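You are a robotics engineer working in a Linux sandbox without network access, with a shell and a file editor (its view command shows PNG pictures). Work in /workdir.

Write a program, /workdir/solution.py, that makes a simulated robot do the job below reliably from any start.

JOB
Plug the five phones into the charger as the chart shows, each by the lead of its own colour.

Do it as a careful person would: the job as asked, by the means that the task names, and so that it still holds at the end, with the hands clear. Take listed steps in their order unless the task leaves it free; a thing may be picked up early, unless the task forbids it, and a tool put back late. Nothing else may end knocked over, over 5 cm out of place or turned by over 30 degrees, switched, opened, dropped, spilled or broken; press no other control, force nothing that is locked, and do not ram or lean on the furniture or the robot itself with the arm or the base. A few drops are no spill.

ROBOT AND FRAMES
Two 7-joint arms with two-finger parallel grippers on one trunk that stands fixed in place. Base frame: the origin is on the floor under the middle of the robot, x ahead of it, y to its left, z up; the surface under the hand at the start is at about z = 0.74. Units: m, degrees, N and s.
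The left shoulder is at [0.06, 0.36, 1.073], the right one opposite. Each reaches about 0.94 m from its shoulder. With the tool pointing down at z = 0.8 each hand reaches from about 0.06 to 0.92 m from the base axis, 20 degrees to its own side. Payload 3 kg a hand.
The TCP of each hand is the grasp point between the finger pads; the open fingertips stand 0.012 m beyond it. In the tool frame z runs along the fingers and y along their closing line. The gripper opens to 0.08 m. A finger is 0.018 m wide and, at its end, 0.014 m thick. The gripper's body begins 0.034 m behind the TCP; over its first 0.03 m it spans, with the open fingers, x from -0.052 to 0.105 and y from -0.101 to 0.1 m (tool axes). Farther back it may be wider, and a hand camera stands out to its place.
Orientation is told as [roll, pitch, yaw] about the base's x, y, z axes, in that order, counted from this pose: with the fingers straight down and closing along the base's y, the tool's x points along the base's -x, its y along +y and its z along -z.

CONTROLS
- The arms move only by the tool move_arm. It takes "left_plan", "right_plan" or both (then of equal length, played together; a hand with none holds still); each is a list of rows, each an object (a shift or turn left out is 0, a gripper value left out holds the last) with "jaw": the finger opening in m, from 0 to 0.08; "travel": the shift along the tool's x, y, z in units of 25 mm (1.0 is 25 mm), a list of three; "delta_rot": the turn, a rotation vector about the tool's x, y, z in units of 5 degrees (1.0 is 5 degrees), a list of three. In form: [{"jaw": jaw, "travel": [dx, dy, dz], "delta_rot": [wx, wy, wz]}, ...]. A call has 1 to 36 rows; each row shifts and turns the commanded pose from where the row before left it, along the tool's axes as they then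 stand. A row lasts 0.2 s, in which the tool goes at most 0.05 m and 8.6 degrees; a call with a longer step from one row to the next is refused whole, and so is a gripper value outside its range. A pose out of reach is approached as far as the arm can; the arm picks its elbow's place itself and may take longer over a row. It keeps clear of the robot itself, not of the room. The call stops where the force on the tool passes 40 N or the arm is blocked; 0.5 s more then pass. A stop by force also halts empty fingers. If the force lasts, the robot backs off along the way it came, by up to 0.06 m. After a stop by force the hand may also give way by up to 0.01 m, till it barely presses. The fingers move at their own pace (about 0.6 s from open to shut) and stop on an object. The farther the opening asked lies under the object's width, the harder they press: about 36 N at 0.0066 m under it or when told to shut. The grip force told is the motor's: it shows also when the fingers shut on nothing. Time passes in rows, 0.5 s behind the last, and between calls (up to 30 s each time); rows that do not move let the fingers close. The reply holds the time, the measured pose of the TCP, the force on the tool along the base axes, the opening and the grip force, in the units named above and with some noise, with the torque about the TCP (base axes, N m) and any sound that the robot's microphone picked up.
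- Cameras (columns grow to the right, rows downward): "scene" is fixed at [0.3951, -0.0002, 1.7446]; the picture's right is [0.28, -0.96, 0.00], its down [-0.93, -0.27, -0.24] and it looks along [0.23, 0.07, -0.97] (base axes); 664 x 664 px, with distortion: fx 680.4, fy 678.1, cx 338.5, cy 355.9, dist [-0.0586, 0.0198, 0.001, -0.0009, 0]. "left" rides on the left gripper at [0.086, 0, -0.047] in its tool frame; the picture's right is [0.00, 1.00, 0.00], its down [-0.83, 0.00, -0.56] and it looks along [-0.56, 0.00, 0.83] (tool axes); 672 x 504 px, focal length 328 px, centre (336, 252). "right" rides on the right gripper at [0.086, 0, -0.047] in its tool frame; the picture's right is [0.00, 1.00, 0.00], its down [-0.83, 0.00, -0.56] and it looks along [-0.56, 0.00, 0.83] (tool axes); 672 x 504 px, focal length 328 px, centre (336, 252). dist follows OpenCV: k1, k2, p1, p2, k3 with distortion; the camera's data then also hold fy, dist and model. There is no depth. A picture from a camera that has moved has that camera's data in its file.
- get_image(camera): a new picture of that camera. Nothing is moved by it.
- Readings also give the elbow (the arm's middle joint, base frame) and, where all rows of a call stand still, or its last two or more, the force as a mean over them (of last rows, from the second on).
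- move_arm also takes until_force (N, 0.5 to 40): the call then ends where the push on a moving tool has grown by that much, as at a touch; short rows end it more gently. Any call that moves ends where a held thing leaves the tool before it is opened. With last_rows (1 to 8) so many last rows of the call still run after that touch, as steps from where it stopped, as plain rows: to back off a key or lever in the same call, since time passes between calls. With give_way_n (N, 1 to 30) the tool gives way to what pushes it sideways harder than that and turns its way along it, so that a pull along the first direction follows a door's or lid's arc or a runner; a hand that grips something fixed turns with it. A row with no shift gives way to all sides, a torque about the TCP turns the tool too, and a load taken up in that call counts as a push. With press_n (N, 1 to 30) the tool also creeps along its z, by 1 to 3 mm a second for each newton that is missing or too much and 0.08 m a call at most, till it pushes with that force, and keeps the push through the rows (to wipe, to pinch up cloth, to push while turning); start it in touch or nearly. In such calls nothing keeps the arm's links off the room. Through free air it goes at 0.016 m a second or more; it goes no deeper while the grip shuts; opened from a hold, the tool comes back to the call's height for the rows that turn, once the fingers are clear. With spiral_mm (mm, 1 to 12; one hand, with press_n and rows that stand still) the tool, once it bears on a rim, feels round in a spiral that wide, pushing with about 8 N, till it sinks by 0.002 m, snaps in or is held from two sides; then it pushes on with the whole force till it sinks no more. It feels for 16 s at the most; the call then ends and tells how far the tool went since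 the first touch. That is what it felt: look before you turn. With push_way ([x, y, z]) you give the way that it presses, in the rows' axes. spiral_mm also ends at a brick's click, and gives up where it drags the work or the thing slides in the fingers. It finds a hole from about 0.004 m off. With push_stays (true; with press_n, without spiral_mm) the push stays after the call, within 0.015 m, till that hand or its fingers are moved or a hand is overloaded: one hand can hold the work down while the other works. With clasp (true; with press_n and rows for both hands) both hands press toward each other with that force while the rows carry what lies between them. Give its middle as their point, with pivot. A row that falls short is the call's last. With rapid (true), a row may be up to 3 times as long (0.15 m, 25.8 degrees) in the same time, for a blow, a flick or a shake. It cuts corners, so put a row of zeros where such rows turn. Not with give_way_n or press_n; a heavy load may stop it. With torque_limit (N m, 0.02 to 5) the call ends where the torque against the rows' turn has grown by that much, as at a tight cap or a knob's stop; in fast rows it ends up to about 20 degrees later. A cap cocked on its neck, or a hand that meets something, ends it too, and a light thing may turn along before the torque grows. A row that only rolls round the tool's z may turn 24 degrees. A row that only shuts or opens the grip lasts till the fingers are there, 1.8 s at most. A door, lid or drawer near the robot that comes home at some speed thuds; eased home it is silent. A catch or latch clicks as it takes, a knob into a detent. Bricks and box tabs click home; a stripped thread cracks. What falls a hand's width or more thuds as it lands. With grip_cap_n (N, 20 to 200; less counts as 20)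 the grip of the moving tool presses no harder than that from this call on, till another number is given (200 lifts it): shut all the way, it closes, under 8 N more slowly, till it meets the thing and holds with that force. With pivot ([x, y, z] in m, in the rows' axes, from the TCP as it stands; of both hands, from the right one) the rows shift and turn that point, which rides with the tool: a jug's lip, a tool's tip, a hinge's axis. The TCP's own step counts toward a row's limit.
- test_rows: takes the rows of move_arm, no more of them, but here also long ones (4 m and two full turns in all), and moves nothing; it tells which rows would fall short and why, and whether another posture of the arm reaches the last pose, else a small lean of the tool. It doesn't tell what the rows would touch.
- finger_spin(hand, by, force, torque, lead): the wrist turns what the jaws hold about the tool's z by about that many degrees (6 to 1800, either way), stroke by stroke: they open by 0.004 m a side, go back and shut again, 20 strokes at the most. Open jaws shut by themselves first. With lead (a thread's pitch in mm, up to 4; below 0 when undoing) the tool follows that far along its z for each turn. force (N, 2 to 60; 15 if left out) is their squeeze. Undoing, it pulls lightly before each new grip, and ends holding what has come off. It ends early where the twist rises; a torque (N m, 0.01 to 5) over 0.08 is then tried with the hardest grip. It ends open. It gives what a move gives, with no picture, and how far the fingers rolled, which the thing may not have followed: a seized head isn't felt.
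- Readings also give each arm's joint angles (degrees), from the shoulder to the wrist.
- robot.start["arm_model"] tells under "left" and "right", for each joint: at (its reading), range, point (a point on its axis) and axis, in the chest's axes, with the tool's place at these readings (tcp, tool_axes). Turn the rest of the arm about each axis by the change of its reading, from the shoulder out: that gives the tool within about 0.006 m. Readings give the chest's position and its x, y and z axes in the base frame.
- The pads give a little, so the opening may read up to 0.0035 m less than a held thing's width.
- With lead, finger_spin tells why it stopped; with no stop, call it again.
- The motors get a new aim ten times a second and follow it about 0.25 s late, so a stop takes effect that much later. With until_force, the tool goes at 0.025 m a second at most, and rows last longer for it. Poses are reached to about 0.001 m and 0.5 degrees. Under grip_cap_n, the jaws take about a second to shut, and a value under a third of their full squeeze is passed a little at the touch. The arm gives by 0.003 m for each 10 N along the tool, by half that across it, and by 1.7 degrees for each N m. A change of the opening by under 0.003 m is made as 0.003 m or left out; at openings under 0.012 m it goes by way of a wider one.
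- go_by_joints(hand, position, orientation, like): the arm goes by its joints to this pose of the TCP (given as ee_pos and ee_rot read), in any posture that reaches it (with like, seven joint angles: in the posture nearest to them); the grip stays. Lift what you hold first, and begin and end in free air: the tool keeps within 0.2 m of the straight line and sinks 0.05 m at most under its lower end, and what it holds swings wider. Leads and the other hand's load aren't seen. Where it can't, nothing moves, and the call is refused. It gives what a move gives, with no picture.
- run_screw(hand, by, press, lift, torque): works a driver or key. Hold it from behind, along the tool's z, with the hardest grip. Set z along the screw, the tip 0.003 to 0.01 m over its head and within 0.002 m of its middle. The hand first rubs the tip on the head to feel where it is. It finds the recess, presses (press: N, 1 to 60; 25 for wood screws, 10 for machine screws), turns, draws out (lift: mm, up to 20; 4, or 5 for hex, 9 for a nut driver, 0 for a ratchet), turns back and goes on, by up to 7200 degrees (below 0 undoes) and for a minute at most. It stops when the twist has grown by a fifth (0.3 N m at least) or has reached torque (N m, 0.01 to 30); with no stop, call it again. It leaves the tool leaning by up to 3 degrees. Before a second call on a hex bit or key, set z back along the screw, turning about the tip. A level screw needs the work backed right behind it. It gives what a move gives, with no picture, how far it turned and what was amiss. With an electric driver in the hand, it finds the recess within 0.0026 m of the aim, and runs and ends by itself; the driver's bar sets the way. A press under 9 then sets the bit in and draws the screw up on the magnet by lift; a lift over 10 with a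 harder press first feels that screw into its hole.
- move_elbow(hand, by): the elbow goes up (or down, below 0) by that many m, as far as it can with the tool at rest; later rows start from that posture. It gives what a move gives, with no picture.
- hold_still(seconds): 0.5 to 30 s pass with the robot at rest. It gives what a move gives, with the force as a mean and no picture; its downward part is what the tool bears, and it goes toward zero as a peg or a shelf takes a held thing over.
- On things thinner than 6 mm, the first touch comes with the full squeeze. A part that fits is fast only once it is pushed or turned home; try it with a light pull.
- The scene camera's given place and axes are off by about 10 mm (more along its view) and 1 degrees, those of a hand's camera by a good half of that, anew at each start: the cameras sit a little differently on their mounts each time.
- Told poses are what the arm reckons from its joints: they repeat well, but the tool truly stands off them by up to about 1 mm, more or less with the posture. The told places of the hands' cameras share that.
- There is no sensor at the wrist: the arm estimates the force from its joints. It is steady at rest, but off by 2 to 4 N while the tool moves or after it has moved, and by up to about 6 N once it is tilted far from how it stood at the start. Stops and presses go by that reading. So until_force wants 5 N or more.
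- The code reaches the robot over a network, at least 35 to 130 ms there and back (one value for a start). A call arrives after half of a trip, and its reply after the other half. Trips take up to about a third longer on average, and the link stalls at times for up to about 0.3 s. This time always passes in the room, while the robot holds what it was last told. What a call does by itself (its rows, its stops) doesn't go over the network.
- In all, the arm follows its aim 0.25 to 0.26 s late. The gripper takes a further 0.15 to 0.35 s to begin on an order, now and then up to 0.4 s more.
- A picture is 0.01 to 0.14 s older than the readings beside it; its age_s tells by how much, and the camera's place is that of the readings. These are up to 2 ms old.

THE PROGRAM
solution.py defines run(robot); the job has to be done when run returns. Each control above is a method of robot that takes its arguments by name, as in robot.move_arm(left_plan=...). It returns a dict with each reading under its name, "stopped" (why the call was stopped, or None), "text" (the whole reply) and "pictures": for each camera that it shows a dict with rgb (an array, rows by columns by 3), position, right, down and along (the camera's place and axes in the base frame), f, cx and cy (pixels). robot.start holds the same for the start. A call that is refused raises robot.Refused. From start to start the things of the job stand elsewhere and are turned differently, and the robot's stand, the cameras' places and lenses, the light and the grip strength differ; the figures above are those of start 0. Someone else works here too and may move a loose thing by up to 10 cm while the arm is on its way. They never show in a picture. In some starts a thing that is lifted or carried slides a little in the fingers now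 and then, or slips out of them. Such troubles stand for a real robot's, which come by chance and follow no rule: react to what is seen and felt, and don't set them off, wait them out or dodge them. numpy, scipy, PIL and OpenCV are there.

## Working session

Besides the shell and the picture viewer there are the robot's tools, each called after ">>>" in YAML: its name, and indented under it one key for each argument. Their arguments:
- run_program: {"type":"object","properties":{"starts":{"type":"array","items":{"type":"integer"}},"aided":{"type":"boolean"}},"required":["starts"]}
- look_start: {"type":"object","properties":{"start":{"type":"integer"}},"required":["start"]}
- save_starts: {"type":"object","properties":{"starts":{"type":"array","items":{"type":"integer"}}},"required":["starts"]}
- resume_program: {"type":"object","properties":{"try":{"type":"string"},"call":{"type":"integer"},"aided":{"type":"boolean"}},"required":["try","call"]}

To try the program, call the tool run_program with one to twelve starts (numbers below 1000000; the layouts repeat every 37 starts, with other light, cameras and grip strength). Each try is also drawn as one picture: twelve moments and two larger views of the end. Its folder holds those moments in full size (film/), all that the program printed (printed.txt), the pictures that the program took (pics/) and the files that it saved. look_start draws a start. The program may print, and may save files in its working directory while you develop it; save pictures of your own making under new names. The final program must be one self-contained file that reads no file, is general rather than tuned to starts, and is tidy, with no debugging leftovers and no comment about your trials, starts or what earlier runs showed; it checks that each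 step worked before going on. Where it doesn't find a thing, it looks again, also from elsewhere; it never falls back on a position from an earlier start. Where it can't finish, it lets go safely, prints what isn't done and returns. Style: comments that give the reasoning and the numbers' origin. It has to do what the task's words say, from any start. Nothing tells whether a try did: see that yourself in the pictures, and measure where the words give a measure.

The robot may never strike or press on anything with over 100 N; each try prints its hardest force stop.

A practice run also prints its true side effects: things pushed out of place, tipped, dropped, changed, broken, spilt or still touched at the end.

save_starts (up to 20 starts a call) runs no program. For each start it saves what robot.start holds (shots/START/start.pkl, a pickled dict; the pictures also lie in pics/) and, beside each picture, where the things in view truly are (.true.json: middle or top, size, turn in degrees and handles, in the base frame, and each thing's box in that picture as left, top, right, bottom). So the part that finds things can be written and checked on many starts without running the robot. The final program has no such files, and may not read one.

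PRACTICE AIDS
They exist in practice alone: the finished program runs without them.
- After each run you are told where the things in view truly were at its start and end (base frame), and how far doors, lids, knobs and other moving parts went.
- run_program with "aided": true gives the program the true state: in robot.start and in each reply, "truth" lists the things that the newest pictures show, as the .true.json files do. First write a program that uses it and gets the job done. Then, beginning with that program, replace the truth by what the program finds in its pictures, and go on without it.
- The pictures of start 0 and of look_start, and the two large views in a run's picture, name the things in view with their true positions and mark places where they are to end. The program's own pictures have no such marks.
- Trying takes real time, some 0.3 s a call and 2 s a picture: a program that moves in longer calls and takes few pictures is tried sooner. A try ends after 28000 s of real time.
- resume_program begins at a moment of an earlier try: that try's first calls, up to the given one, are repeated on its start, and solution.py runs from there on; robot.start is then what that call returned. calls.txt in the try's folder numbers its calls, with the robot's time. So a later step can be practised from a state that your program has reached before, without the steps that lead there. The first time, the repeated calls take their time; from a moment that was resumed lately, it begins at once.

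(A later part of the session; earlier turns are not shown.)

```bash
cd /workdir && cat dev/src/i_plan.py dev/src/f_table.py
```

```text
# ---------------------------------------------------------------- planning a grasp

# Leaning the fingers 10 degrees ahead lifts the gripper's front over the charger and adds
# reach; upright, its back stays higher; 16 degrees is for the farthest sockets.
PITCHES = (-10, 0, -16)
# The TCP goes this far behind the body's middle: the fingers then stay 4 mm from the rack.
BEHIND = 5 * MM
SKIM = 1.2 * MM        # the fingertips' height over the table when they take a thing
CARRY = 52 * MM        # and when they carry it: over seated plugs and their cords
DRAG = 14 * MM         # and when they only move it: over the plugs on the table
FREE = 15              # mm2 of clutter that are only noise in the map
MAX_YAW = 95           # the wrist turns 110 degrees one way
# The gripper's underside and the fingers' ends, in tool axes.
UNDERSIDE = grid(np.linspace(-0.052, 0.105, 17), np.linspace(-0.101, 0.101, 21), [-0.034]).reshape(-1, 3)
FINGERTIPS = grid([-0.011, 0, 0.011], np.linspace(-0.027, 0.027, 10), [0.012]).reshape(-1, 3)

# frame: on the table under the TCP, with the tool's yaw. width: of what is pinched.
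Grasp = namedtuple("Grasp", "arm frame pitch width clutter")


def tool_pose(frame, pitch, height=SKIM):
    """The pose over this frame that has the fingers' lowest corner at this height."""
    lean = np.radians(pitch)
    drop = 12.3 * MM * np.cos(lean) + 9 * MM * abs(np.sin(lean))
    return frame.origin + (height + drop) * UP, tool_axes(0, pitch, frame.yaw)


def seated_pose(socket, kind, pitch):
    """The tool's pose when the plug that it took from the table is home in the socket."""
    shape = SHAPES[kind]
    frame = Frame([-shape.length / 2 - BEHIND, SOCKETS[socket, 1], 0])
    return tool_pose(frame, pitch, SKIM + PORT_Z - shape.height / 2)


def clears_rack(tcp, axes, seated):
    """Whether gripper and fingers keep 2 mm from the rack and the seated plugs."""
    x, y, z = (tcp + np.vstack([UNDERSIDE, FINGERTIPS]) @ axes.T).T
    heights = [PHONE_TOP * ((x > -3 * MM) & (y > RACK_RIGHT - 3 * MM) & (y < RACK_LEFT + 3 * MM)),
               CHARGER_TOP * ((x > -3 * MM) & (abs(y) < CHARGER_HALF + 5 * MM))]
    # With its sleeve, a seated plug stands 35 mm out.
    heights += [(PORT_Z + 4.5 * MM) * ((x > -0.038) & (abs(y - SOCKETS[socket, 1]) < 0.011))
                for socket in seated]
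    height = np.max(heights, axis=0)
    return not np.any((height > 0) & (z < height + 2 * MM))


def ways_to_reach(arms, frame, seated, socket=None, kind=None):
    """The (arm, pitch) pairs that get at this frame, and at the socket too if one is given."""
    if abs(frame.yaw) > MAX_YAW:
        return []
    ways = []
    for rank, pitch in enumerate(PITCHES):
        poses = [tool_pose(frame, pitch)]
        if not clears_rack(*poses[0], seated):
            continue
        if socket is not None:
            poses.append(seated_pose(socket, kind, pitch))
        for arm in arms:
            spare = min(arm.spare_reach(*pose) for pose in poses)
            if spare > 6 * MM:
                ways.append((0.03 * rank - min(spare, 0.04) - 0.01 * spare, arm, pitch))
    return [way[1:] for way in sorted(ways, key=lambda way: way[0])]


def body_frame(plug, behind=BEHIND):
    return Frame(plug.frame.world([-behind, 0, 0]), plug.frame.yaw)


def blocks(place, socket):
    """Whether a plug at this place would end up under the cord that comes out of the socket."""
    return place[0] > -0.11 and abs(place[1] - SOCKETS[socket, 1]) < 0.04


def direct_grasp(arms, table, plug, socket, seated):
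    """The grasp from which one arm can put the plug straight into its socket, or None."""
    frame, width = body_frame(plug), SHAPES[plug.kind].width
    ways = ways_to_reach(arms, frame, seated, socket, plug.kind)
    clutter = table.clutter(table.in_the_way(plug), frame, width)
    return Grasp(ways[0][0], frame, ways[0][1], width, clutter) if ways and clutter < FREE else None


def loose_grasp(arms, table, plug, seated):
    """A grasp that is good enough to move the plug to a better place, or None: on its
    body or on its cord, as near to the body as the clutter lets it be."""
    holds = [(body_frame(plug, behind), SHAPES[plug.kind].width) for behind in (BEHIND, -4 * MM, 10 * MM)]
    holds += [(frame, CORD) for frame in table.follow_cord(plug)]
    layer = np.maximum(table.in_the_way(plug), 1 - table.seen)
    grasps = []
    for rank, (frame, width) in enumerate(holds):
        # The fingers are alike, so a thing that points backward is taken the other way round.
        frame = Frame(frame.origin, wrap(2 * frame.yaw) / 2)
        for arm, pitch in ways_to_reach(arms, frame, seated)[:1]:
            clutter = table.clutter(layer, frame, width)
            grasps.append((clutter + 8 * rank, Grasp(arm, frame, pitch, width, clutter)))
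    return min(grasps, key=lambda pair: pair[0])[1] if grasps else None


def free_spot(arms, table, plug, grasp, socket, partner, seated):
    """Where to put the held thing down, so that the plug lies free and one arm reaches
    both it and its socket. partner is the socket that holds the lead's other end, or None.

    The cord is springy and sets the plug's heading itself, so the hand does not turn it."""
    width, now = SHAPES[plug.kind].width, body_frame(plug)
    layer = table.in_the_way(plug)
    root = ([now] + list(table.follow_cord(plug))[:18])[-1].world([-0.01, 0, 0])
    spots = []
    # Nearer to the rack the gripper has no room; farther off, the table ends.
    for place in grid(np.arange(-0.23, -0.06, 0.012), np.arange(-0.28, 0.42, 0.012), [0.0]).reshape(-1, 3):
        shift = place - now.origin
        distance = np.linalg.norm(shift)
        # The cord is 0.4 m long; up to 0.3 m from its other end it stays slack.
        taut = partner is not None and np.linalg.norm(place - SOCKETS[partner]) > 0.30
        if not 0.025 < distance < 0.3 or taut or grasp.frame.origin[0] + shift[0] < -0.29:
            continue
        # The plug swings with the line from a point farther down its cord.
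        swing = wrap(bearing(place - root) - bearing(now.origin - root))
        spot = Frame(place, wrap(now.yaw + np.clip(swing, -45, 45)))
        cost = (table.clutter(layer, spot, width) + 0.3 * table.clutter(layer, spot, width, 10)
                + 600 * distance + 2 * max(abs(spot.yaw) - 30, 0)
                + 150 * any(blocks(place, other) for other in range(10) if other not in seated | {socket}))
        spots.append((cost, spot, Frame(grasp.frame.origin + shift, grasp.frame.yaw)))
    for _, spot, goal in sorted(spots, key=lambda entry: entry[0]):
        pose = tool_pose(goal, grasp.pitch)
        if grasp.arm.spare_reach(*pose) < 0.01 or not clears_rack(*pose, seated):
            continue
        # It may spring 15 mm ahead and turn by 15 degrees when it is let go.
        yaws = np.clip(spot.yaw + np.array([-15, 15]), -75, 75)
        if all(ways_to_reach(arms, Frame(spot.origin + [0.015, 0, 0], yaw), seated, socket, plug.kind)
               for yaw in yaws):
            return goal
    return None

# ---------------------------------------------------------------- the leads on the table

# A plug's body (length, width, height) and the length of its metal tongue.
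Shape = namedtuple("Shape", "length width height tongue")
SHAPES = {"large": Shape(24 * MM, 17 * MM, 9 * MM, 9 * MM),
          "small": Shape(21 * MM, 13 * MM, 8 * MM, 7 * MM)}
CORD = 4 * MM
ROOM = 7 * MM   # how much wider than a thing the fingers are opened to take it
# frame: on the table under the middle of the body, x along the tongue.
Plug = namedtuple("Plug", "colour kind frame score")


def patch(xs, ys, step=1.5):
    """Points that fill a rectangle on the table, given by its limits in mm."""
    lines = [np.linspace(a, b, max(2, round((b - a) / step) + 1)) for a, b in (xs, ys)]
    return grid(*lines, [0.0]).reshape(-1, 3) * MM


def both_sides(points):
    return np.vstack([points, points * [1, -1, 1]])


class TableMap:
    """The table before the rack as seen from above, put together from some views.

    bodies and cords tell for each cell and colour how surely a plug's body, or any part
    of that lead, lies there; seen tells where the views show the table at all."""

    def __init__(self, views, seated, low, high, cell):
        self.low, self.cell = np.array(low, float), cell
        self.ground = grid(np.arange(low[0], high[0], cell), np.arange(low[1], high[1], cell),
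                           [0.0])[:, :, 0]
        shape = self.ground.shape[:2]
        bodies, cords = (np.zeros(shape + (5,), np.float32) for _ in range(2))
        steepest = np.zeros(shape)
        for view in views:
            steep = unit(view.position - self.ground)[..., 2] * self.shown(view, seated)
            better = steep > steepest
            if better.any():
                bodies[better], cords[better] = (layer[better] for layer in self.layers(view, steep > 0))
                steepest[better] = steep[better]
        self.seen = (steepest > 0).astype(np.float32)
        self.bodies, self.cords = ({colour: layers[..., i].copy() for i, colour in enumerate(COLOURS)}
                                   for layers in (bodies, cords))
        self.others = {colour: np.delete(cords, i, axis=2).max(axis=2) for i, colour in enumerate(COLOURS)}

    def shown(self, view, seated):
        """The cells that neither the fingers, the rack nor a seated plug hide."""
        points = self.ground + 4 * MM * UP
        x, y, _ = np.moveaxis(self.ground, -1, 0)
        hidden = behind_fingers(view, points) | ((x > -MM) & (y > RACK_RIGHT) & (y < RACK_LEFT))
        for z in PORT_Z + np.array([-4, 4]) * MM:
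            x, y, _ = np.moveaxis(view.on_level(view.project(points), z), -1, 0)
            for socket in seated:
                hidden |= (x > -0.028) & (abs(y - SOCKETS[socket, 1]) < 0.011)
        return view.sees(points) & ~hidden

    def layers(self, view, shown):
        rgb = balanced(view, self.ground[shown][::7])
        tint = tints(rgb)
        foot, cord, top = (view.project(self.ground + z * MM * UP) for z in (2.0, 3.5, 7.5))
        # A body fills its footprint from foot to top; asking for both takes away the
        # sides that a slanting view shows.
        bodies = np.minimum(lookup(tint, foot), lookup(tint, top))
        return (np.dstack([bodies, self.whiteness(lookup(rgb, top), shown)]),
                np.dstack([lookup(tint, cord), self.whiteness(lookup(rgb, cord), shown)]))

    def whiteness(self, rgb, shown):
        """The top of a white lead is a quarter brighter than the bare table round it."""
        pale = rgb.min(axis=2)
        grey = shown & (pale > 0.82 * rgb.max(axis=2))
        bare = grey & (pale > 0.3)
        sigma = 9 * MM / self.cell
        for tolerance in (0.25, 0.1, 0.06):
            weight = bare.astype(np.float32)
            ratio = pale * (blur(weight, sigma) + 0.02) / (blur(weight * pale, sigma) + 0.02)
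            bare = grey & (abs(ratio - 1) < tolerance)
        return np.clip((ratio - 1.05) / 0.09, 0, 1) * grey

    def at(self, layer, points):
        return lookup(layer, (points[..., 1::-1] - self.low[::-1]) / self.cell)

    def best_fit(self, colour, kind, layers, places, yaws):
        """The plug that fits best among these places and headings; one in full view scores 0.9."""
        body, cord, may_be_body, may_be_cord = layers
        length, width = (size / 2 / MM for size in SHAPES[kind][:2])
        along, across = (1 - length, length - 1), (1.5 - width, width - 1.5)
        parts = [(0.3, may_be_body, patch(along, across, 4)),
                 (0.35, may_be_body, both_sides(patch(along, (width - 2, width - 0.6), 2.5))),
                 (-0.35, body, both_sides(patch(along, (width + 0.6, width + 2), 2.5))),
                 (0.15, may_be_body, patch((length - 2, length - 0.6), across, 2)),
                 (-0.2, body, patch((length + 0.6, length + 2), across, 2)),
                 # The cord leaves at the back, between two shoulders, and not in front.
                 (-0.15, body, both_sides(patch((-length - 3, -length - 1), (4, width), 2))),
                 (0.2, may_be_cord, patch((-length - 22, -length - 4), (-0.5, 0.5), 3)),
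                 (-0.2, cord, patch((length + 10, length + 20), (-0.5, 0.5), 3))]
        turns = Rotation.from_euler("z", yaws, degrees=True).as_matrix().transpose(0, 2, 1)
        scores = sum(weight * self.at(layer, places[:, None, None] + points @ turns).mean(axis=2)
                     for weight, layer, points in parts)
        # The best fits lie on a small plateau; its middle is the plug's place.
        i, j = np.unravel_index(scores.argmax(), scores.shape)
        rows, cols = np.nonzero(scores > scores[i, j] - 0.01)
        near = abs(wrap(yaws[cols] - yaws[j])) < 15
        yaw = yaws[j] + wrap(yaws[cols[near]] - yaws[j]).mean()
        return Plug(colour, kind, Frame(places[rows[near]].mean(axis=0), wrap(yaw)), scores[i, j])

    def plugs(self, colour):
        """What looks like a plug of this colour, the likeliest first."""
        body, cord = self.bodies[colour], self.cords[colour]
        # Under another lead, or out of view, there may be a plug or not.
        unknown = 0.55 * np.maximum(self.others[colour], 1 - self.seen)
        layers = body, cord, np.maximum(body, unknown), np.maximum(cord, unknown)
        # A cord is too thin to fill more than 0.4 of this blur.
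        bulk = blur(body, 4 * MM / self.cell)
        found = []
        for _ in range(6):
            peak = np.unravel_index(bulk.argmax(), bulk.shape)
            if bulk[peak] < 0.45:
                break
            centre = self.ground[peak]
            bulk[np.linalg.norm(self.ground - centre, axis=2) < 12 * MM] = 0
            fits = []
            for kind in SHAPES:
                fit = self.best_fit(colour, kind, layers, centre + patch((-7.5, 7.5), (-7.5, 7.5)),
                                    np.arange(-180.0, 180, 10))
                places = fit.frame.world(patch((-2, 2), (-1.5, 1.5), 0.5))
                fits.append(self.best_fit(colour, kind, layers, places,
                                          fit.frame.yaw + np.arange(-9.0, 9.1, 1.5)))
            found.append(max(fits, key=lambda plug: plug.score))
        kept = []
        for plug in sorted(found, key=lambda plug: -plug.score):
            if all(np.linalg.norm(plug.frame.origin - other.frame.origin) > 12 * MM for other in kept):
                kept.append(plug)
        return kept

    def follow_cord(self, plug):
        """Frames on the plug's cord, 6 mm apart and pointing to the plug, as far as it is seen."""
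        layer = np.maximum(self.cords[plug.colour], 0.5 * self.others[plug.colour])
        # The first 10 mm behind the body are a stiff sleeve.
        frame = Frame(plug.frame.world([-SHAPES[plug.kind].length / 2 - 8 * MM, 0, 0]), plug.frame.yaw)
        ahead = patch((-14, -4), (-0.5, 0.5))
        for _ in range(40):
            ways = [Frame(frame.origin, frame.yaw + turn) for turn in np.arange(-24, 24.1, 3)]
            found = np.array([self.at(layer, way.world(ahead)).mean() for way in ways])
            if found.max() < 0.3:
                return
            yaw = np.mean([way.yaw for way, f in zip(ways, found) if f > found.max() - 0.05])
            frame = Frame(Frame(frame.origin, yaw).world([-6 * MM, 0, 0]), yaw)
            yield frame

    def in_the_way(self, plug):
        """Where anything lies but this plug and the first stretch of its cord."""
        mine = np.zeros(self.seen.shape, np.uint8)
        line = [plug.frame.world([8 * MM, 0, 0])] + [frame.origin for frame in self.follow_cord(plug)]
        line = np.int32((np.array(line)[:, 1::-1] - self.low[::-1]) / self.cell)
        # A slanting view smears a plug to 28 mm across, and its cord to 12.
        cv2.polylines(mine, [line], False, 1, round(12 * MM / self.cell))
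        ends = plug.frame.world([[-0.01, 0, 0], [0.01, 0, 0]])[:, 1::-1]
        cv2.polylines(mine, [np.int32((ends - self.low[::-1]) / self.cell)], False, 1, round(28 * MM / self.cell))
        return np.maximum(self.others[plug.colour], self.cords[plug.colour] * (1 - mine))

    def clutter(self, layer, frame, width, margin=0):
        """The area (mm2) of the layer on and beside a thing this wide, where fingers of
        18 by 14 mm would come down, or within margin (mm) of that."""
        outer = (width + ROOM) / 2 / MM + 15 + margin
        points = patch((-10 - margin, 13 + margin), (-outer, outer))
        # What lies under a finger is only pressed on; what lies between them gets pinched.
        weights = np.where(abs(points[:, 1]) < (width + ROOM) / 2 + 3 * MM, 3, 1)
        return np.sum(weights * (self.at(layer, frame.world(points)) > 0.5)) * 1.5 ** 2


def is_plugged(views, socket, colour, kind):
    """Whether the views show a plug of this colour in the socket; None if none shows the place."""
    shape = SHAPES[kind]
    # From where the cameras look, the back of a plug is seen against wood or the dark charger.
    back = patch((3 - shape.length / MM, 9 - shape.length / MM), (-3.5, 3.5))
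    back += SOCKETS[socket] + shape.height / 2 * UP
    views = [view for view in views if view.sees(back).all() and not behind_fingers(view, back).any()]
    if not views:
        return None
    view = min(views, key=lambda v: abs(v.position[1] - SOCKETS[socket, 1]))
    rgb = lookup(balanced(view, table_before(view.position[1])), view.project(back))
    if colour == "white":
        return bool(np.mean(rgb.min(axis=1) > np.maximum(0.55, 0.8 * rgb.max(axis=1))) > 0.6)
    return bool(tints(rgb[None])[..., COLOURS.index(colour)].mean() > 0.6)
```

```bash
cd /workdir && cat dev/src/g_arm.py dev/z_dev.py dev/lg.py && python3 dev/lg.py runs/013_start5 | cut -c1-330
```

```text
# ---------------------------------------------------------------- the arms

OPEN = 0.08
WRIST_LENGTH = 0.207   # from the TCP back to the wrist's last bend
WRIST_REACH = 0.797    # farthest that point gets from the shoulder with the elbow still bent


class Arm:
    """One arm. Its poses are given in self.frame: at first the base frame, later the
    rack's frame as this arm and its camera reckon it."""

    def __init__(self, robot, hand):
        self.robot, self.hand, self.side = robot, hand, SIDE[hand]
        self.reply = start = robot.start
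        self.shoulder = start["chest position"] + np.dot(start["arm_model"][hand]["point"][0],
                                                         start["chest axes"])
        self.frame = Frame([0, 0, 0])
        self.mount = np.zeros(6)
        self.pad_edges = None
        self.parked = False

    @property
    def tcp(self):
        return self.frame.local(self.reply[self.hand + "_ee_pos"])

    @property
    def axes(self):
        return self.frame.axes.T @ tool_axes(*self.reply[self.hand + "_ee_rot"])

    @property
    def gap(self):
        return self.reply[self.hand + "_finger_gap"]

    def heard(self, sound):
        return any("heard" in line and sound in line for line in self.reply["text"].splitlines())

    def spare_reach(self, tcp, axes):
        """How much farther than this pose the arm could stretch."""
        wrist = self.frame.world(tcp - WRIST_LENGTH * axes[:, 2])
        return WRIST_REACH - np.linalg.norm(wrist - self.shoulder)

    def play(self, rows, **options):
        """Play rows; returns why the arm stopped early, or None."""
        self.parked = False
        for first in range(0, len(rows), 36):
            plan = {self.hand + "_plan": rows[first:first + 36]}
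            self.reply = self.robot.move_arm(**plan, **options)
            if self.reply["stopped"]:
                break
        return self.reply["stopped"]

    def move(self, *poses, step=0.04, jaw=None, rest=1, **options):
        """Go through the poses (tcp, axes) in straight lines, starting from the measured one."""
        tcp, axes = self.tcp, self.axes
        rows = []
        for goal, goal_axes in poses:
            turn = Rotation.from_matrix(axes.T @ goal_axes).as_rotvec(degrees=True)
            count = int(max(np.linalg.norm(goal - tcp) / step, np.linalg.norm(turn) / 7.5)) + 1
            for i in range(count):
                now = axes @ Rotation.from_rotvec(turn * i / count, degrees=True).as_matrix()
                rows.append({"travel": ((goal - tcp) @ now / count / 0.025).tolist(),
                             "delta_rot": (turn / count / 5).tolist()})
            tcp, axes = goal, goal_axes
        if jaw is not None:
            rows[0]["jaw"] = float(jaw)
        return self.play(rows + [{}] * rest, **options)

    def shift(self, by, **options):
        return self.move((self.tcp + by, self.axes), **options)

    def place(self, tcp, axes, **options):
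        """Move to a pose, and correct what the arm falls short of it by over 0.5 mm."""
        for _ in range(3):
            stopped = self.move((tcp, axes), **options)
            if stopped or np.linalg.norm(self.tcp - tcp) < 0.5 * MM:
                break
        return stopped

    def grip(self, opening):
        self.play([{"jaw": float(opening)}, {}, {}])

    def picture(self):
        picture = self.robot.get_image(camera=self.hand)["pictures"][self.hand]
        turned = {key: picture[key] @ self.frame.axes for key in ("right", "down", "along")}
        return dict(picture, position=self.frame.local(picture["position"]), **turned,
                    tcp=self.tcp, tool_axes=self.axes, gap=self.gap)

    def look_from(self, tcp, axes, jaw=None):
        """Take a picture from this pose, drawn toward the shoulder as far as the reach asks."""
        tcp = np.array(tcp, float)
        while self.spare_reach(tcp, axes) < 0.01:
            tcp += 0.005 * unit((self.frame.local(self.shoulder) - tcp) * [1, 1, 0])
        self.move((tcp, axes), jaw=jaw, rest=2)
        return View(self.picture(), self.mount)

    def park(self):
        """Out of the other arm's way: high, and before its own shoulder."""
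        if not self.parked:
            place = self.frame.local([0.45, 0.42 * self.side, TABLE_Z + 0.26])
            above = np.r_[self.tcp[:2], max(self.tcp[2], place[2] - 0.12)]
            self.move((above, self.axes), (place, self.frame.axes.T @ tool_axes()), rest=0)
            self.parked = True

import pickle
LOG=[]; SNAPS=[]
def log(*a):
    LOG.append(' '.join(str(np.round(x,3 if np.ndim(x) and np.abs(x).max()<0.6 else 4 if abs(np.max(x))<0.1 else 2)) if isinstance(x,(float,np.ndarray,np.floating)) else str(x)[:90] for x in a))
    open('log.txt','a').write(LOG[-1]+'\n')
def snap(job,views):
    M=job.table; pal=np.array([[0,0,255],[0,220,255],[0,200,0],[255,80,0],[255,255,255]])
    im=np.clip(sum((M.cords[c]+M.bodies[c])[...,None]*pal[i]*0.5 for i,c in enumerate(COLOURS))+M.seen[...,None]*40,0,255).astype(np.uint8)[::-1,::-1].copy()
    px=lambda p:(int(im.shape[1]-(p[1]-M.low[1])/MM),int(im.shape[0]-(p[0]-M.low[0])/MM))
    for (c,k),p in job.plugs.items():
        cv2.line(im,px(p.frame.origin),px(p.frame.world([0.025,0,0])),(255,0,255),1); cv2.putText(im,k[0].upper()+str(int(p.score*100)),px(p.frame.origin+[0,-0.012,0]),0,0.4,(255,0,255),1)
    cv2.putText(im,str(len(SNAPS)),(5,25),0,0.8,(255,255,255),2)
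    cv2.imwrite('map%02d.png'%len(SNAPS),im); log('== survey',len(SNAPS),sorted(job.seated),'t',int(job.arms[0].reply['clock']))
    SNAPS.append([({k:v for k,v in v.picture.items()},v.position) for v in views])
    pickle.dump(dict(last=[(v.picture) for v in views],mounts={a.hand:a.mount for a in job.arms},frames={a.hand:(a.frame.origin,a.frame.yaw) for a in job.arms},sockets=job.sockets),open('state.pkl','wb'))
def finish(job):
    if job: print('moves',sum(job.tries.values()),{' '.join(k):v for k,v in job.tries.items() if v!=1})
import sys,re
# compact log: one line per move
def lines(d):
    out=[];cur=''
    for l in open(d+'/log.txt'):
        l=l.strip()
        l=re.sub(r'-?\d+\.\d{3,}',lambda m:m.group(0) if abs(float(m.group(0)))<0.05 and 'down [' not in l and 'before' not in l and 'pushed' not in l else ('%.3f'%float(m.group(0)) if ('[' in l and not l.startswith(('down','before','pushed','home'))) else m.group(0) if 0.0105<float(m.group(0))<0.03 else '%.1f'%float(m.group(0))),l)
        l=re.sub(r'\s+',' ',l).replace('[ ','[').replace(' ]',']')
        if l.startswith('== survey'): out.append(cur); cur='#'+l.split()[2]+' '
        elif l.startswith('down') and l.endswith('None'): continue
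        elif l.startswith('near'): cur+='| near %s %s '%(l.split()[1][0],l.split()[-3])
        elif l.startswith('grasp'): w=l.split(); cur+='| %s p%s w%s c%s '%(w[1][0],w[-3],w[-2][2:],w[-1])
        else: cur+='| '+l+' '
    return out+[cur]
if __name__=='__main__':
    for d in sys.argv[1:]:
        print(d); print('\n'.join(lines(d)))
runs/013_start5

#0 | yellow small [-0.048 0.191] 18.5 left True 0.0 | near s 0.96 | T p-10 w013 c0.0 | gap 0.012 | before [-9.65 -0.34 0.32] 0.012 | pushed 22 [-0.15 -0.74 0.42] True [0.3, -9.7, 0.4] 
#1 | white small [-0.159 -0.144] 3.0 right True 0.0 | near l 0.94 | near s 0.88 | T p-10 w013 c0.0 | gap 0.012 | before [-8.57 -0.96 0.25] 0.012 | pushed 22 [-1.27 -0.25 0.25] True [0.0, -9.6, 0.2] 
#2 | blue small [-0.037 -0.099] 5.0 right False 0.0 | near s 0.97 | F p-16 w013 c0.0 | gap 0.012 | put down at [-0.091 -0.112] 4.75 
#3 | blue small [-0.08 -0.112] 9.5 right True 0.0 | near s 0.96 | T p-10 w013 c0.0 | gap 0.012 | before [-9.4 -0.36 -0.45] 0.012 | pushed 22 [-1.4 -0.4 -0.0] True [-0.1, -9.7, 0.0] 
#4 | green small [-0.072 0.075] 22.0 right False 0.0 | near s 0.96 | F p-16 w013 c0.0 | gap 0.012 | put down at [-0.127 0.054] 22.25 
#5 | red small [-0.178 0.222] 12.25 left False 6.75 | near l 0.96 | near s 0.94 | F p-10 w004 c4.5 | gap 0.0029 | put down at [-0.249 0.239] 10.75 
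#6 | red small [-0.201 0.247] 10.75 left True 0.0 | near s 0.98 | T p-10 w013 c0.0 | gap 0.012 | before [-9.5 0.1 0.0223] 0.012 | pushed 22 [-0.16 -0.34 1.12] True [0.1, -9.6, -0.1] 
#7 | yellow large [-0.026 0.132] 4.5 left False 0.0 | near l 0.93 | F p-10 w004 c0.0 | gap 0.0029 | put down at [-0.101 0.102] 5.25 
#8 | green small [-0.116 0.058] 18.5 left True 0.0 | near s 0.96 | T p-10 w013 c0.0 | gap 0.012 | before [-9.23 0.26 0.52] 0.012 | pushed 22 [-0.2 -0.3 0.2] True [0.2, -9.7, 0.1] 
#9 | red large [-0.164 0.15] -39.0 right True 0.0 | near l 0.96 | T p-10 w017 c0.0 | gap 0.0163 | before [-11.58 0.24 -0.55] 0.0163 | pushed 22 [-1.6 0.0 -0.1] True [-0.3, -9.8, 0.0] 
#10 | green large [-0.048 0.016] 28.5 right False 83.25 | near l 0.96 | F p-10 w004 c65.25 | gap 0.0026 | put down at [-0.222 -0.097] 25.5 
#11 | green large [-0.153 -0.085] -4.5 right False 0.0 | near l 0.93 | F p-10 w017 c114.75 | down [-0.37 -0.39 8.45] stopped in row 6 (right hand): the force on the tool changed by as much as was asked; the 
#12 | green large [-0.151 -0.085] -3.75 right False 76.5 | near l 0.98 | F p-10 w017 c56.25 | down [-0.62 0.42 8.65] stopped in row 6 (right hand): the force on the tool changed by as much as was asked; the 
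#13 | green large [-0.149 -0.086] -2.5 right False 36.0 | near l 0.96 | F p-10 w017 c29.25 | down [0.29 -0.6 8.45] stopped in row 6 (right hand): the force on the tool changed by as much as was asked; the 
#14 | green large [-0.147 -0.087] -2.25 right False 6.75 | near l 0.97 | F p-10 w017 c2.25 | gap 0.0161 | put down at [-0.125 -0.064] -2.25 
#15 | green large [-0.126 -0.063] 1.5 right False 54.0 | near l 0.97 | F p-10 w017 c38.25 | down [0.07 0.15 8.45] stopped in row 7 (right hand): the force on the tool changed by as much as was asked; the 
#16 | green large [-0.125 -0.063] 3.0 right False 36.0 | near l 0.95 | F p-10 w017 c22.5 | down [1.49 1.83 7.85] stopped in row 7 (right hand): the force on the tool changed by as much as was asked; the 
#17 | not plugged green small 
#18 
#19 
```

```bash
cd /workdir && cat dev/mont.py && python3 dev/mont.py /tmp/m.png 2 0.8 runs/013_start5/map00.png runs/013_start5/map10.png runs/013_start5/map11.png runs/013_start5/map12.png runs/013_start5/map15.png runs/013_start5/map17.png
```

```text
import sys,cv2,numpy as np
def mont(ims,cols,out,scale=1):
    ims=[cv2.resize(i,None,fx=scale,fy=scale,interpolation=cv2.INTER_AREA if scale<1 else cv2.INTER_CUBIC) if scale!=1 else i for i in ims]
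    H=max(i.shape[0] for i in ims);W=max(i.shape[1] for i in ims)
    ims=[cv2.copyMakeBorder(i,0,H-i.shape[0],0,W-i.shape[1],0) for i in ims]
    while len(ims)%cols: ims.append(np.zeros_like(ims[0]))
    cv2.imwrite(out,np.vstack([np.hstack(ims[i:i+cols]) for i in range(0,len(ims),cols)]))
if __name__=='__main__':
    mont([cv2.imread(f) for f in sys.argv[4:]],int(sys.argv[2]),sys.argv[1],float(sys.argv[3]))
```

View /tmp/m.png

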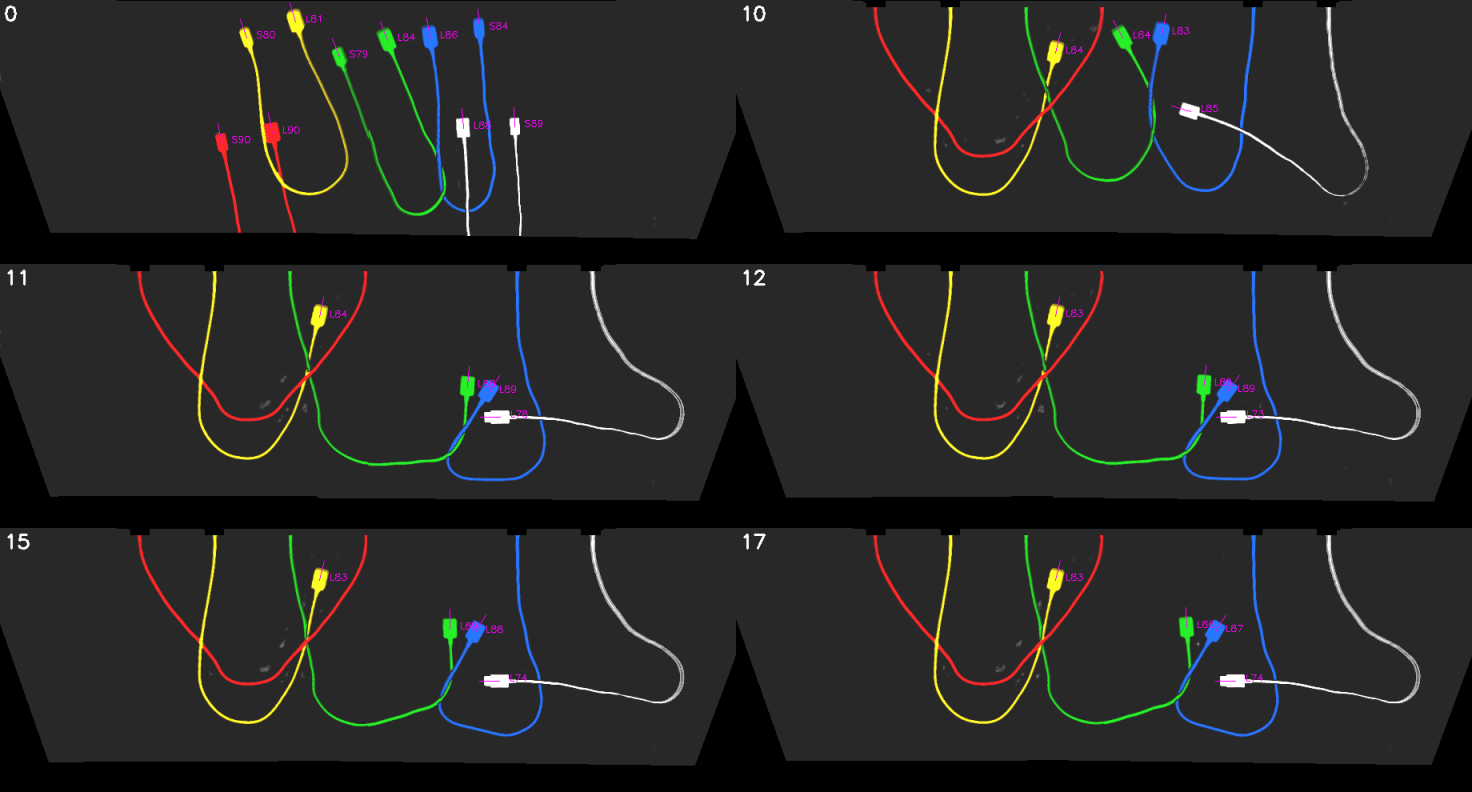

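```bash
cd /workdir && python3 dev/lg.py runs/013_start2 runs/013_start7 | sed 's/stopped in row [0-9]* ([a-z]* hand): the force on the tool changed by as much as was asked; the/TOUCH/g' | cut -c1-260
```

```text
runs/013_start2

#0 | white small [-0.068 -0.274] -3.75 right True 0.0 | near s 0.92 | T p-10 w013 c0.0 | gap 0.012 | before [-9.3 -0.0 -0.4] 0.012 | pushed 22 [-0.5 0.1 -0.2] True [0.0, -9.8, -0.1] 
#1 | green small [-0.083 0.092] -37.0 left True 0.0 | near s 0.96 | T p-10 w013 c0.0 | gap 0.0118 | before [-9.29 0.22 -0.15] 0.0118 | pushed 22 [-2.69 -0.07 0.45] False [0.3, -9.7, -0.1] | pushed 30 [0.61 -0.36 0.15] True [0.5, -9.2, -0.1] 
#2 | red small [-0.107 0.321] -13.75 left True 0.0 | near s 0.97 | T p-10 w013 c0.0 | gap 0.0118 | before [-9.34 0.32 -0.45] 0.0118 | pushed 22 [-3.44 -0.07 0.15] False [0.1, -9.7, 0.2] | pushed 30 [0.06 -0.1 0.4] True [0.1, -9.1, 0.1] 
#3 | yellow small [-0.158 0.111] -18.5 left True 0.0 | near s 0.97 | T p-10 w013 c0.0 | gap 0.0118 | before [-8.91 -0.18 -0.25] 0.0118 | pushed 22 [-2.91 -0.17 0.45] False [-0.1, -9.8, 0.0] | pushed 30 [0.69 0.04 0.35] True [0.0, -9.3, 0.0] 
#4 | blue large [-0.039 -0.037] -27.75 right False 0.0 | near l 0.96 | F p-10 w004 c0.0 | gap 0.0023 | put down at [-0.155 0.127] -25.5 
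#5 | white large [-0.062 -0.209] -11.0 right True 0.0 | near l 0.88 | F p-10 w017 c18.0 | gap 0.016 | put down at [-0.098 -0.196] -11.5 
#6 | green large [-0.125 0.042] -40.5 right True 0.0 | near l 0.96 | T p-10 w017 c0.0 | gap 0.016 | before [-10.36 0.29 -0.6] 0.016 | pushed 22 [-1.06 0.19 0.3] False [-0.2, -9.9, 0.1] | pushed 30 [1.04 0.39 0.2] True [-0.3, -9.2, 0.1] 
#7 | blue small [-0.069 -0.094] -30.75 right False 0.0 | near s 0.97 | F p-16 w004 c0.0 | gap 0.0016 | put down at [-0.139 -0.054] -29.25 
#8 | blue small [-0.118 -0.066] -27.75 right True 0.0 | near s 0.97 | T p-10 w013 c0.0 | gap 0.0119 | before [-9.28 0.39 -0.9] 0.0118 | pushed 22 [-2.58 0.39 0.3] False [0.1, -9.6, -0.2] | pushed 30 [1.02 0.09 -0.1] True [0.0, -9.0, -0.3] 
#9 | red large [-0.12 0.257] -28.5 left False 0.0 | near l 0.86 | F p-10 w004 c0.0 | gap 0.0023 | put down at [-0.192 0.373] -55.5 
#10 | yellow large [-0.197 0.094] -63.75 left False 0.0 | near l 0.92 | F p-10 w004 c0.0 | gap 0.0025 | put down at [-0.201 0.217] -66.75 
#11 | red large [-0.123 0.264] -53.75 left False 2.25 | near l 0.96 | F p-10 w004 c6.75 | gap 0.0024 | put down at [-0.078 0.414] -53.75 
#12 | yellow large [-0.178 0.17] -90.5 left False 0.0 | near l 0.95 | F p-10 w004 c0.0 | gap 0.0023 | put down at [-0.146 0.251] 89.0 
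#13 | yellow large [-0.146 0.213] -77.75 right True 0.0 | near l 0.95 | T p-10 w017 c0.0 | gap 0.016 | before [-10.86 -0.61 0.2] 0.016 | pushed 22 [-4.86 -0.21 -0.1] False [0.1, -9.2, 0.3] | pushed 30 [0.3 -0.2 -0.0] True [0.1, -9.1, 0.1] 
#14 | white large [-0.084 -0.192] -8.88 right True 0.0 | near l 0.83 | T p-10 w017 c0.0 | gap 0.016 | before [-10.57 -0.81 -0.2] 0.016 | pushed 22 [-4.37 -0.41 0.4] False [-0.3, -9.7, 0.5] | pushed 30 [0.1 -0.4 0.5] True [-0.3, -9.6, 0.4] 
#15 | blue large [-0.084 0.1] 42.25 right False 0.0 | near l 0.97 | F p-10 w004 c0.0 | gap 0.0017 | put down at [-0.15 -0.017] 37.5 | not plugged yellow large 
#16 | red large [-0.071 0.183] -10.0 left False 27.0 | near l 0.94 | F p-10 w017 c2.25 | gap 0.016 | put down at [-0.101 0.234] -10.0 
#17 | blue large [-0.139 0.035] 42.25 right False 0.0 | near l 0.92 | F p-10 w004 c6.75 | gap 0.0028 | put down at [-0.197 -0.069] 52.75 
#18 | red large [-0.098 0.22] 10.0 left False 0.0 | near l 0.81 | F p-10 w004 c0.0 | gap 0.0024 | put down at [-0.182 0.147] -40.25 
#19 | yellow large [-0.125 -0.059] -40.0 right False 2.25 | near l 0.83 | F p-10 w004 c2.25 | gap 0.0017 | put down at [-0.15 0.045] -39.25 
#20 | yellow large [-0.131 0.029] -38.5 right True 13.5 | near l 0.97 | T p-10 w017 c2.25 | gap 0.016 | caught [-7.86 0.59 -0.5] | caught [-7.86 1.59 -1.2] | caught [-8.16 -0.51 -0.6] | caught [-8.06 1.49 -0.2] | caught [-7.86 -1.01 -0.5] | put down at [-0.122
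#21 | blue large [-0.175 0.013] 66.25 right False 0.0 | near l 0.96 | F p-10 w004 c0.0 | gap 0.0025 | put down at [-0.109 -0.113] 66.25 
#22 | blue large [-0.089 -0.084] 43.3 right True 0.0 | near l 0.97 | T p-10 w017 c0.0 | gap 0.016 | before [-11.37 -0.51 -0.2] 0.016 | pushed 22 [-5.7e+00 -2.1e-01 -3.7e-03] False [0.0, -9.8, 0.1] | pushed 18 4 [-4.07 -0.21 1.7] False [0.5, -7.8, 0.0] | pushed
#23 | yellow large [-0.119 0.054] -31.5 right True 0.0 | near l 0.96 | T p-10 w017 c0.0 | gap 0.016 | caught [-7.96 -0.41 -0.5] | caught [-8.46 0.99 -0.] | caught [-7.66 -0.51 -0.4] | caught [-8.26 2.09 -0.] | caught [-7.66 -1.31 -0.6] | put down at [-0.146 0.
#24 | yellow large [-0.142 0.065] -30.75 right True 0.0 | near l 0.96 | T p-10 w017 c0.0 | gap 0.016 | caught [-8.26 0.39 -0.] | caught [-8.46 0.89 -0.] | caught [-7.56 -0.71 -0.2] | caught [-8.16 1.29 0.1] | caught [-7.86 -1.71 0.5] | put down at [-0.122 0.08
#25 | red large [-0.091 0.223] -31.5 left False 74.25 | near l 0.95 | F p-10 w017 c112.5 | gap 0.0158 | put down at [-0.09 0.28] -29.25 
#26 | red large [-0.096 0.277] -26.33 left False 0.0 | near l 0.82 | F p-10 w004 c0.0 | gap 0.0022 | put down at [-0.22 0.238] -48.5 
#27 | red large [-0.095 0.264] -11.0 left False 0.0 | near l 0.89 | F p-10 w004 c0.0 | gap 0.0018 | put down at [-0.235 0.212] -51.25 
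#28 
#29 
#30 
runs/013_start7

#0 | red small [-0.053 0.331] -21.5 left True 0.0 | near s 0.97 | T p-10 w013 c0.0 | gap 0.012 | before [-9.49 -0.5 -0.1] 0.012 | pushed 22 [0.2 -0.5 -0.0] True [0.2, -9.6, 0.2] 
#1 | white small [-0.064 -0.219] 30.75 right True 0.0 | near s 0.91 | T p-10 w013 c0.0 | gap 0.0118 | before [-8.7 -0.08 0.6] 0.0118 | pushed 22 [-3.9 -0.08 0.5] False [0.2, -9.5, 0.2] | pushed 30 [-0.6 0.22 0.1] True [0.2, -9.1, 0.2] 
#2 | green small [-0.107 0.053] 32.25 right True 0.0 | near s 0.97 | T p-10 w013 c0.0 | gap 0.012 | before [-8.89 -0.18 -0.7] 0.012 | pushed 22 [-3.99 0.52 -0.9] False [0.0, -9.6, -0.2] | pushed 30 [0.01 0.32 -0.8] True [-0.1, -9.3, -0.2] 
#3 | yellow small [-0.117 0.198] -15.25 left True 0.0 | near s 0.96 | T p-10 w013 c0.0 | gap 0.012 | before [-8.43 -0.2 -0.6] 0.012 | pushed 22 [0.4 -0.2 -0.1] True [-0.1, -9.7, 0.3] 
#4 | white large [-0.095 -0.163] 28.5 right False 0.0 | near l 0.92 | F p-10 w017 c0.0 | gap 0.016 | put down at [-0.122 -0.184] 27.0 
#5 | blue small [-0.059 -0.115] 13.75 right True 0.0 | near s 0.98 | T p-10 w013 c0.0 | gap 0.012 | before [-9.6 0.42 0.3] 0.012 | pushed 22 [-1.7 0.12 -0.4] True [0.0, -9.6, 0.0] 
#6 | red large [-0.077 0.271] -14.5 right True 0.0 | near l 0.96 | T p-10 w017 c0.0 | gap 0.016 | before [-10.7 0.52 0.5] 0.016 | pushed 22 [-3.2 0.22 0.2] False [-0.1, -9.9, -0.3] | pushed 30 [1.6 0.42 0.2] True [-0.2, -9.3, -0.1] 
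#7 | green large [-0.06 -0.012] 18.12 right False 0.0 | near l 0.94 | F p-10 w004 c144.0 | down [0.34 -0.65 7.4] TOUCH 
#8 | green large [-0.058 -0.013] 18.25 right False 6.75 | near l 0.93 | F p-10 w004 c126.0 | down [0.11 0.21 7.6] TOUCH 
#9 | green large [-0.056 -0.014] 17.5 right False 6.75 | near l 0.94 | F p-10 w004 c132.75 | down [0.3 -0.54 7.7] TOUCH 
#10 | green large [-0.055 -0.015] 17.5 right False 4.5 | near l 0.94 | F p-10 w004 c139.5 | down [-0.03 -0. 7.6] TOUCH 
#11 | green large [-0.054 -0.016] 16.4 right False 2.25 | near l 0.95 | F p-10 w004 c128.25 | down [0.23 0.07 7.2] TOUCH 
#12 | green large [-0.052 -0.017] 16.14 right False 2.25 | near l 0.93 | F p-10 w004 c123.75 | down [0.35 -0.31 7.6] TOUCH 
#13 | green large [-0.05 -0.019] 15.5 right False 2.25 | near l 0.94 | F p-10 w004 c141.75 | down [0.56 -0.22 7.5] TOUCH 
#14 
#15 
#16 
```

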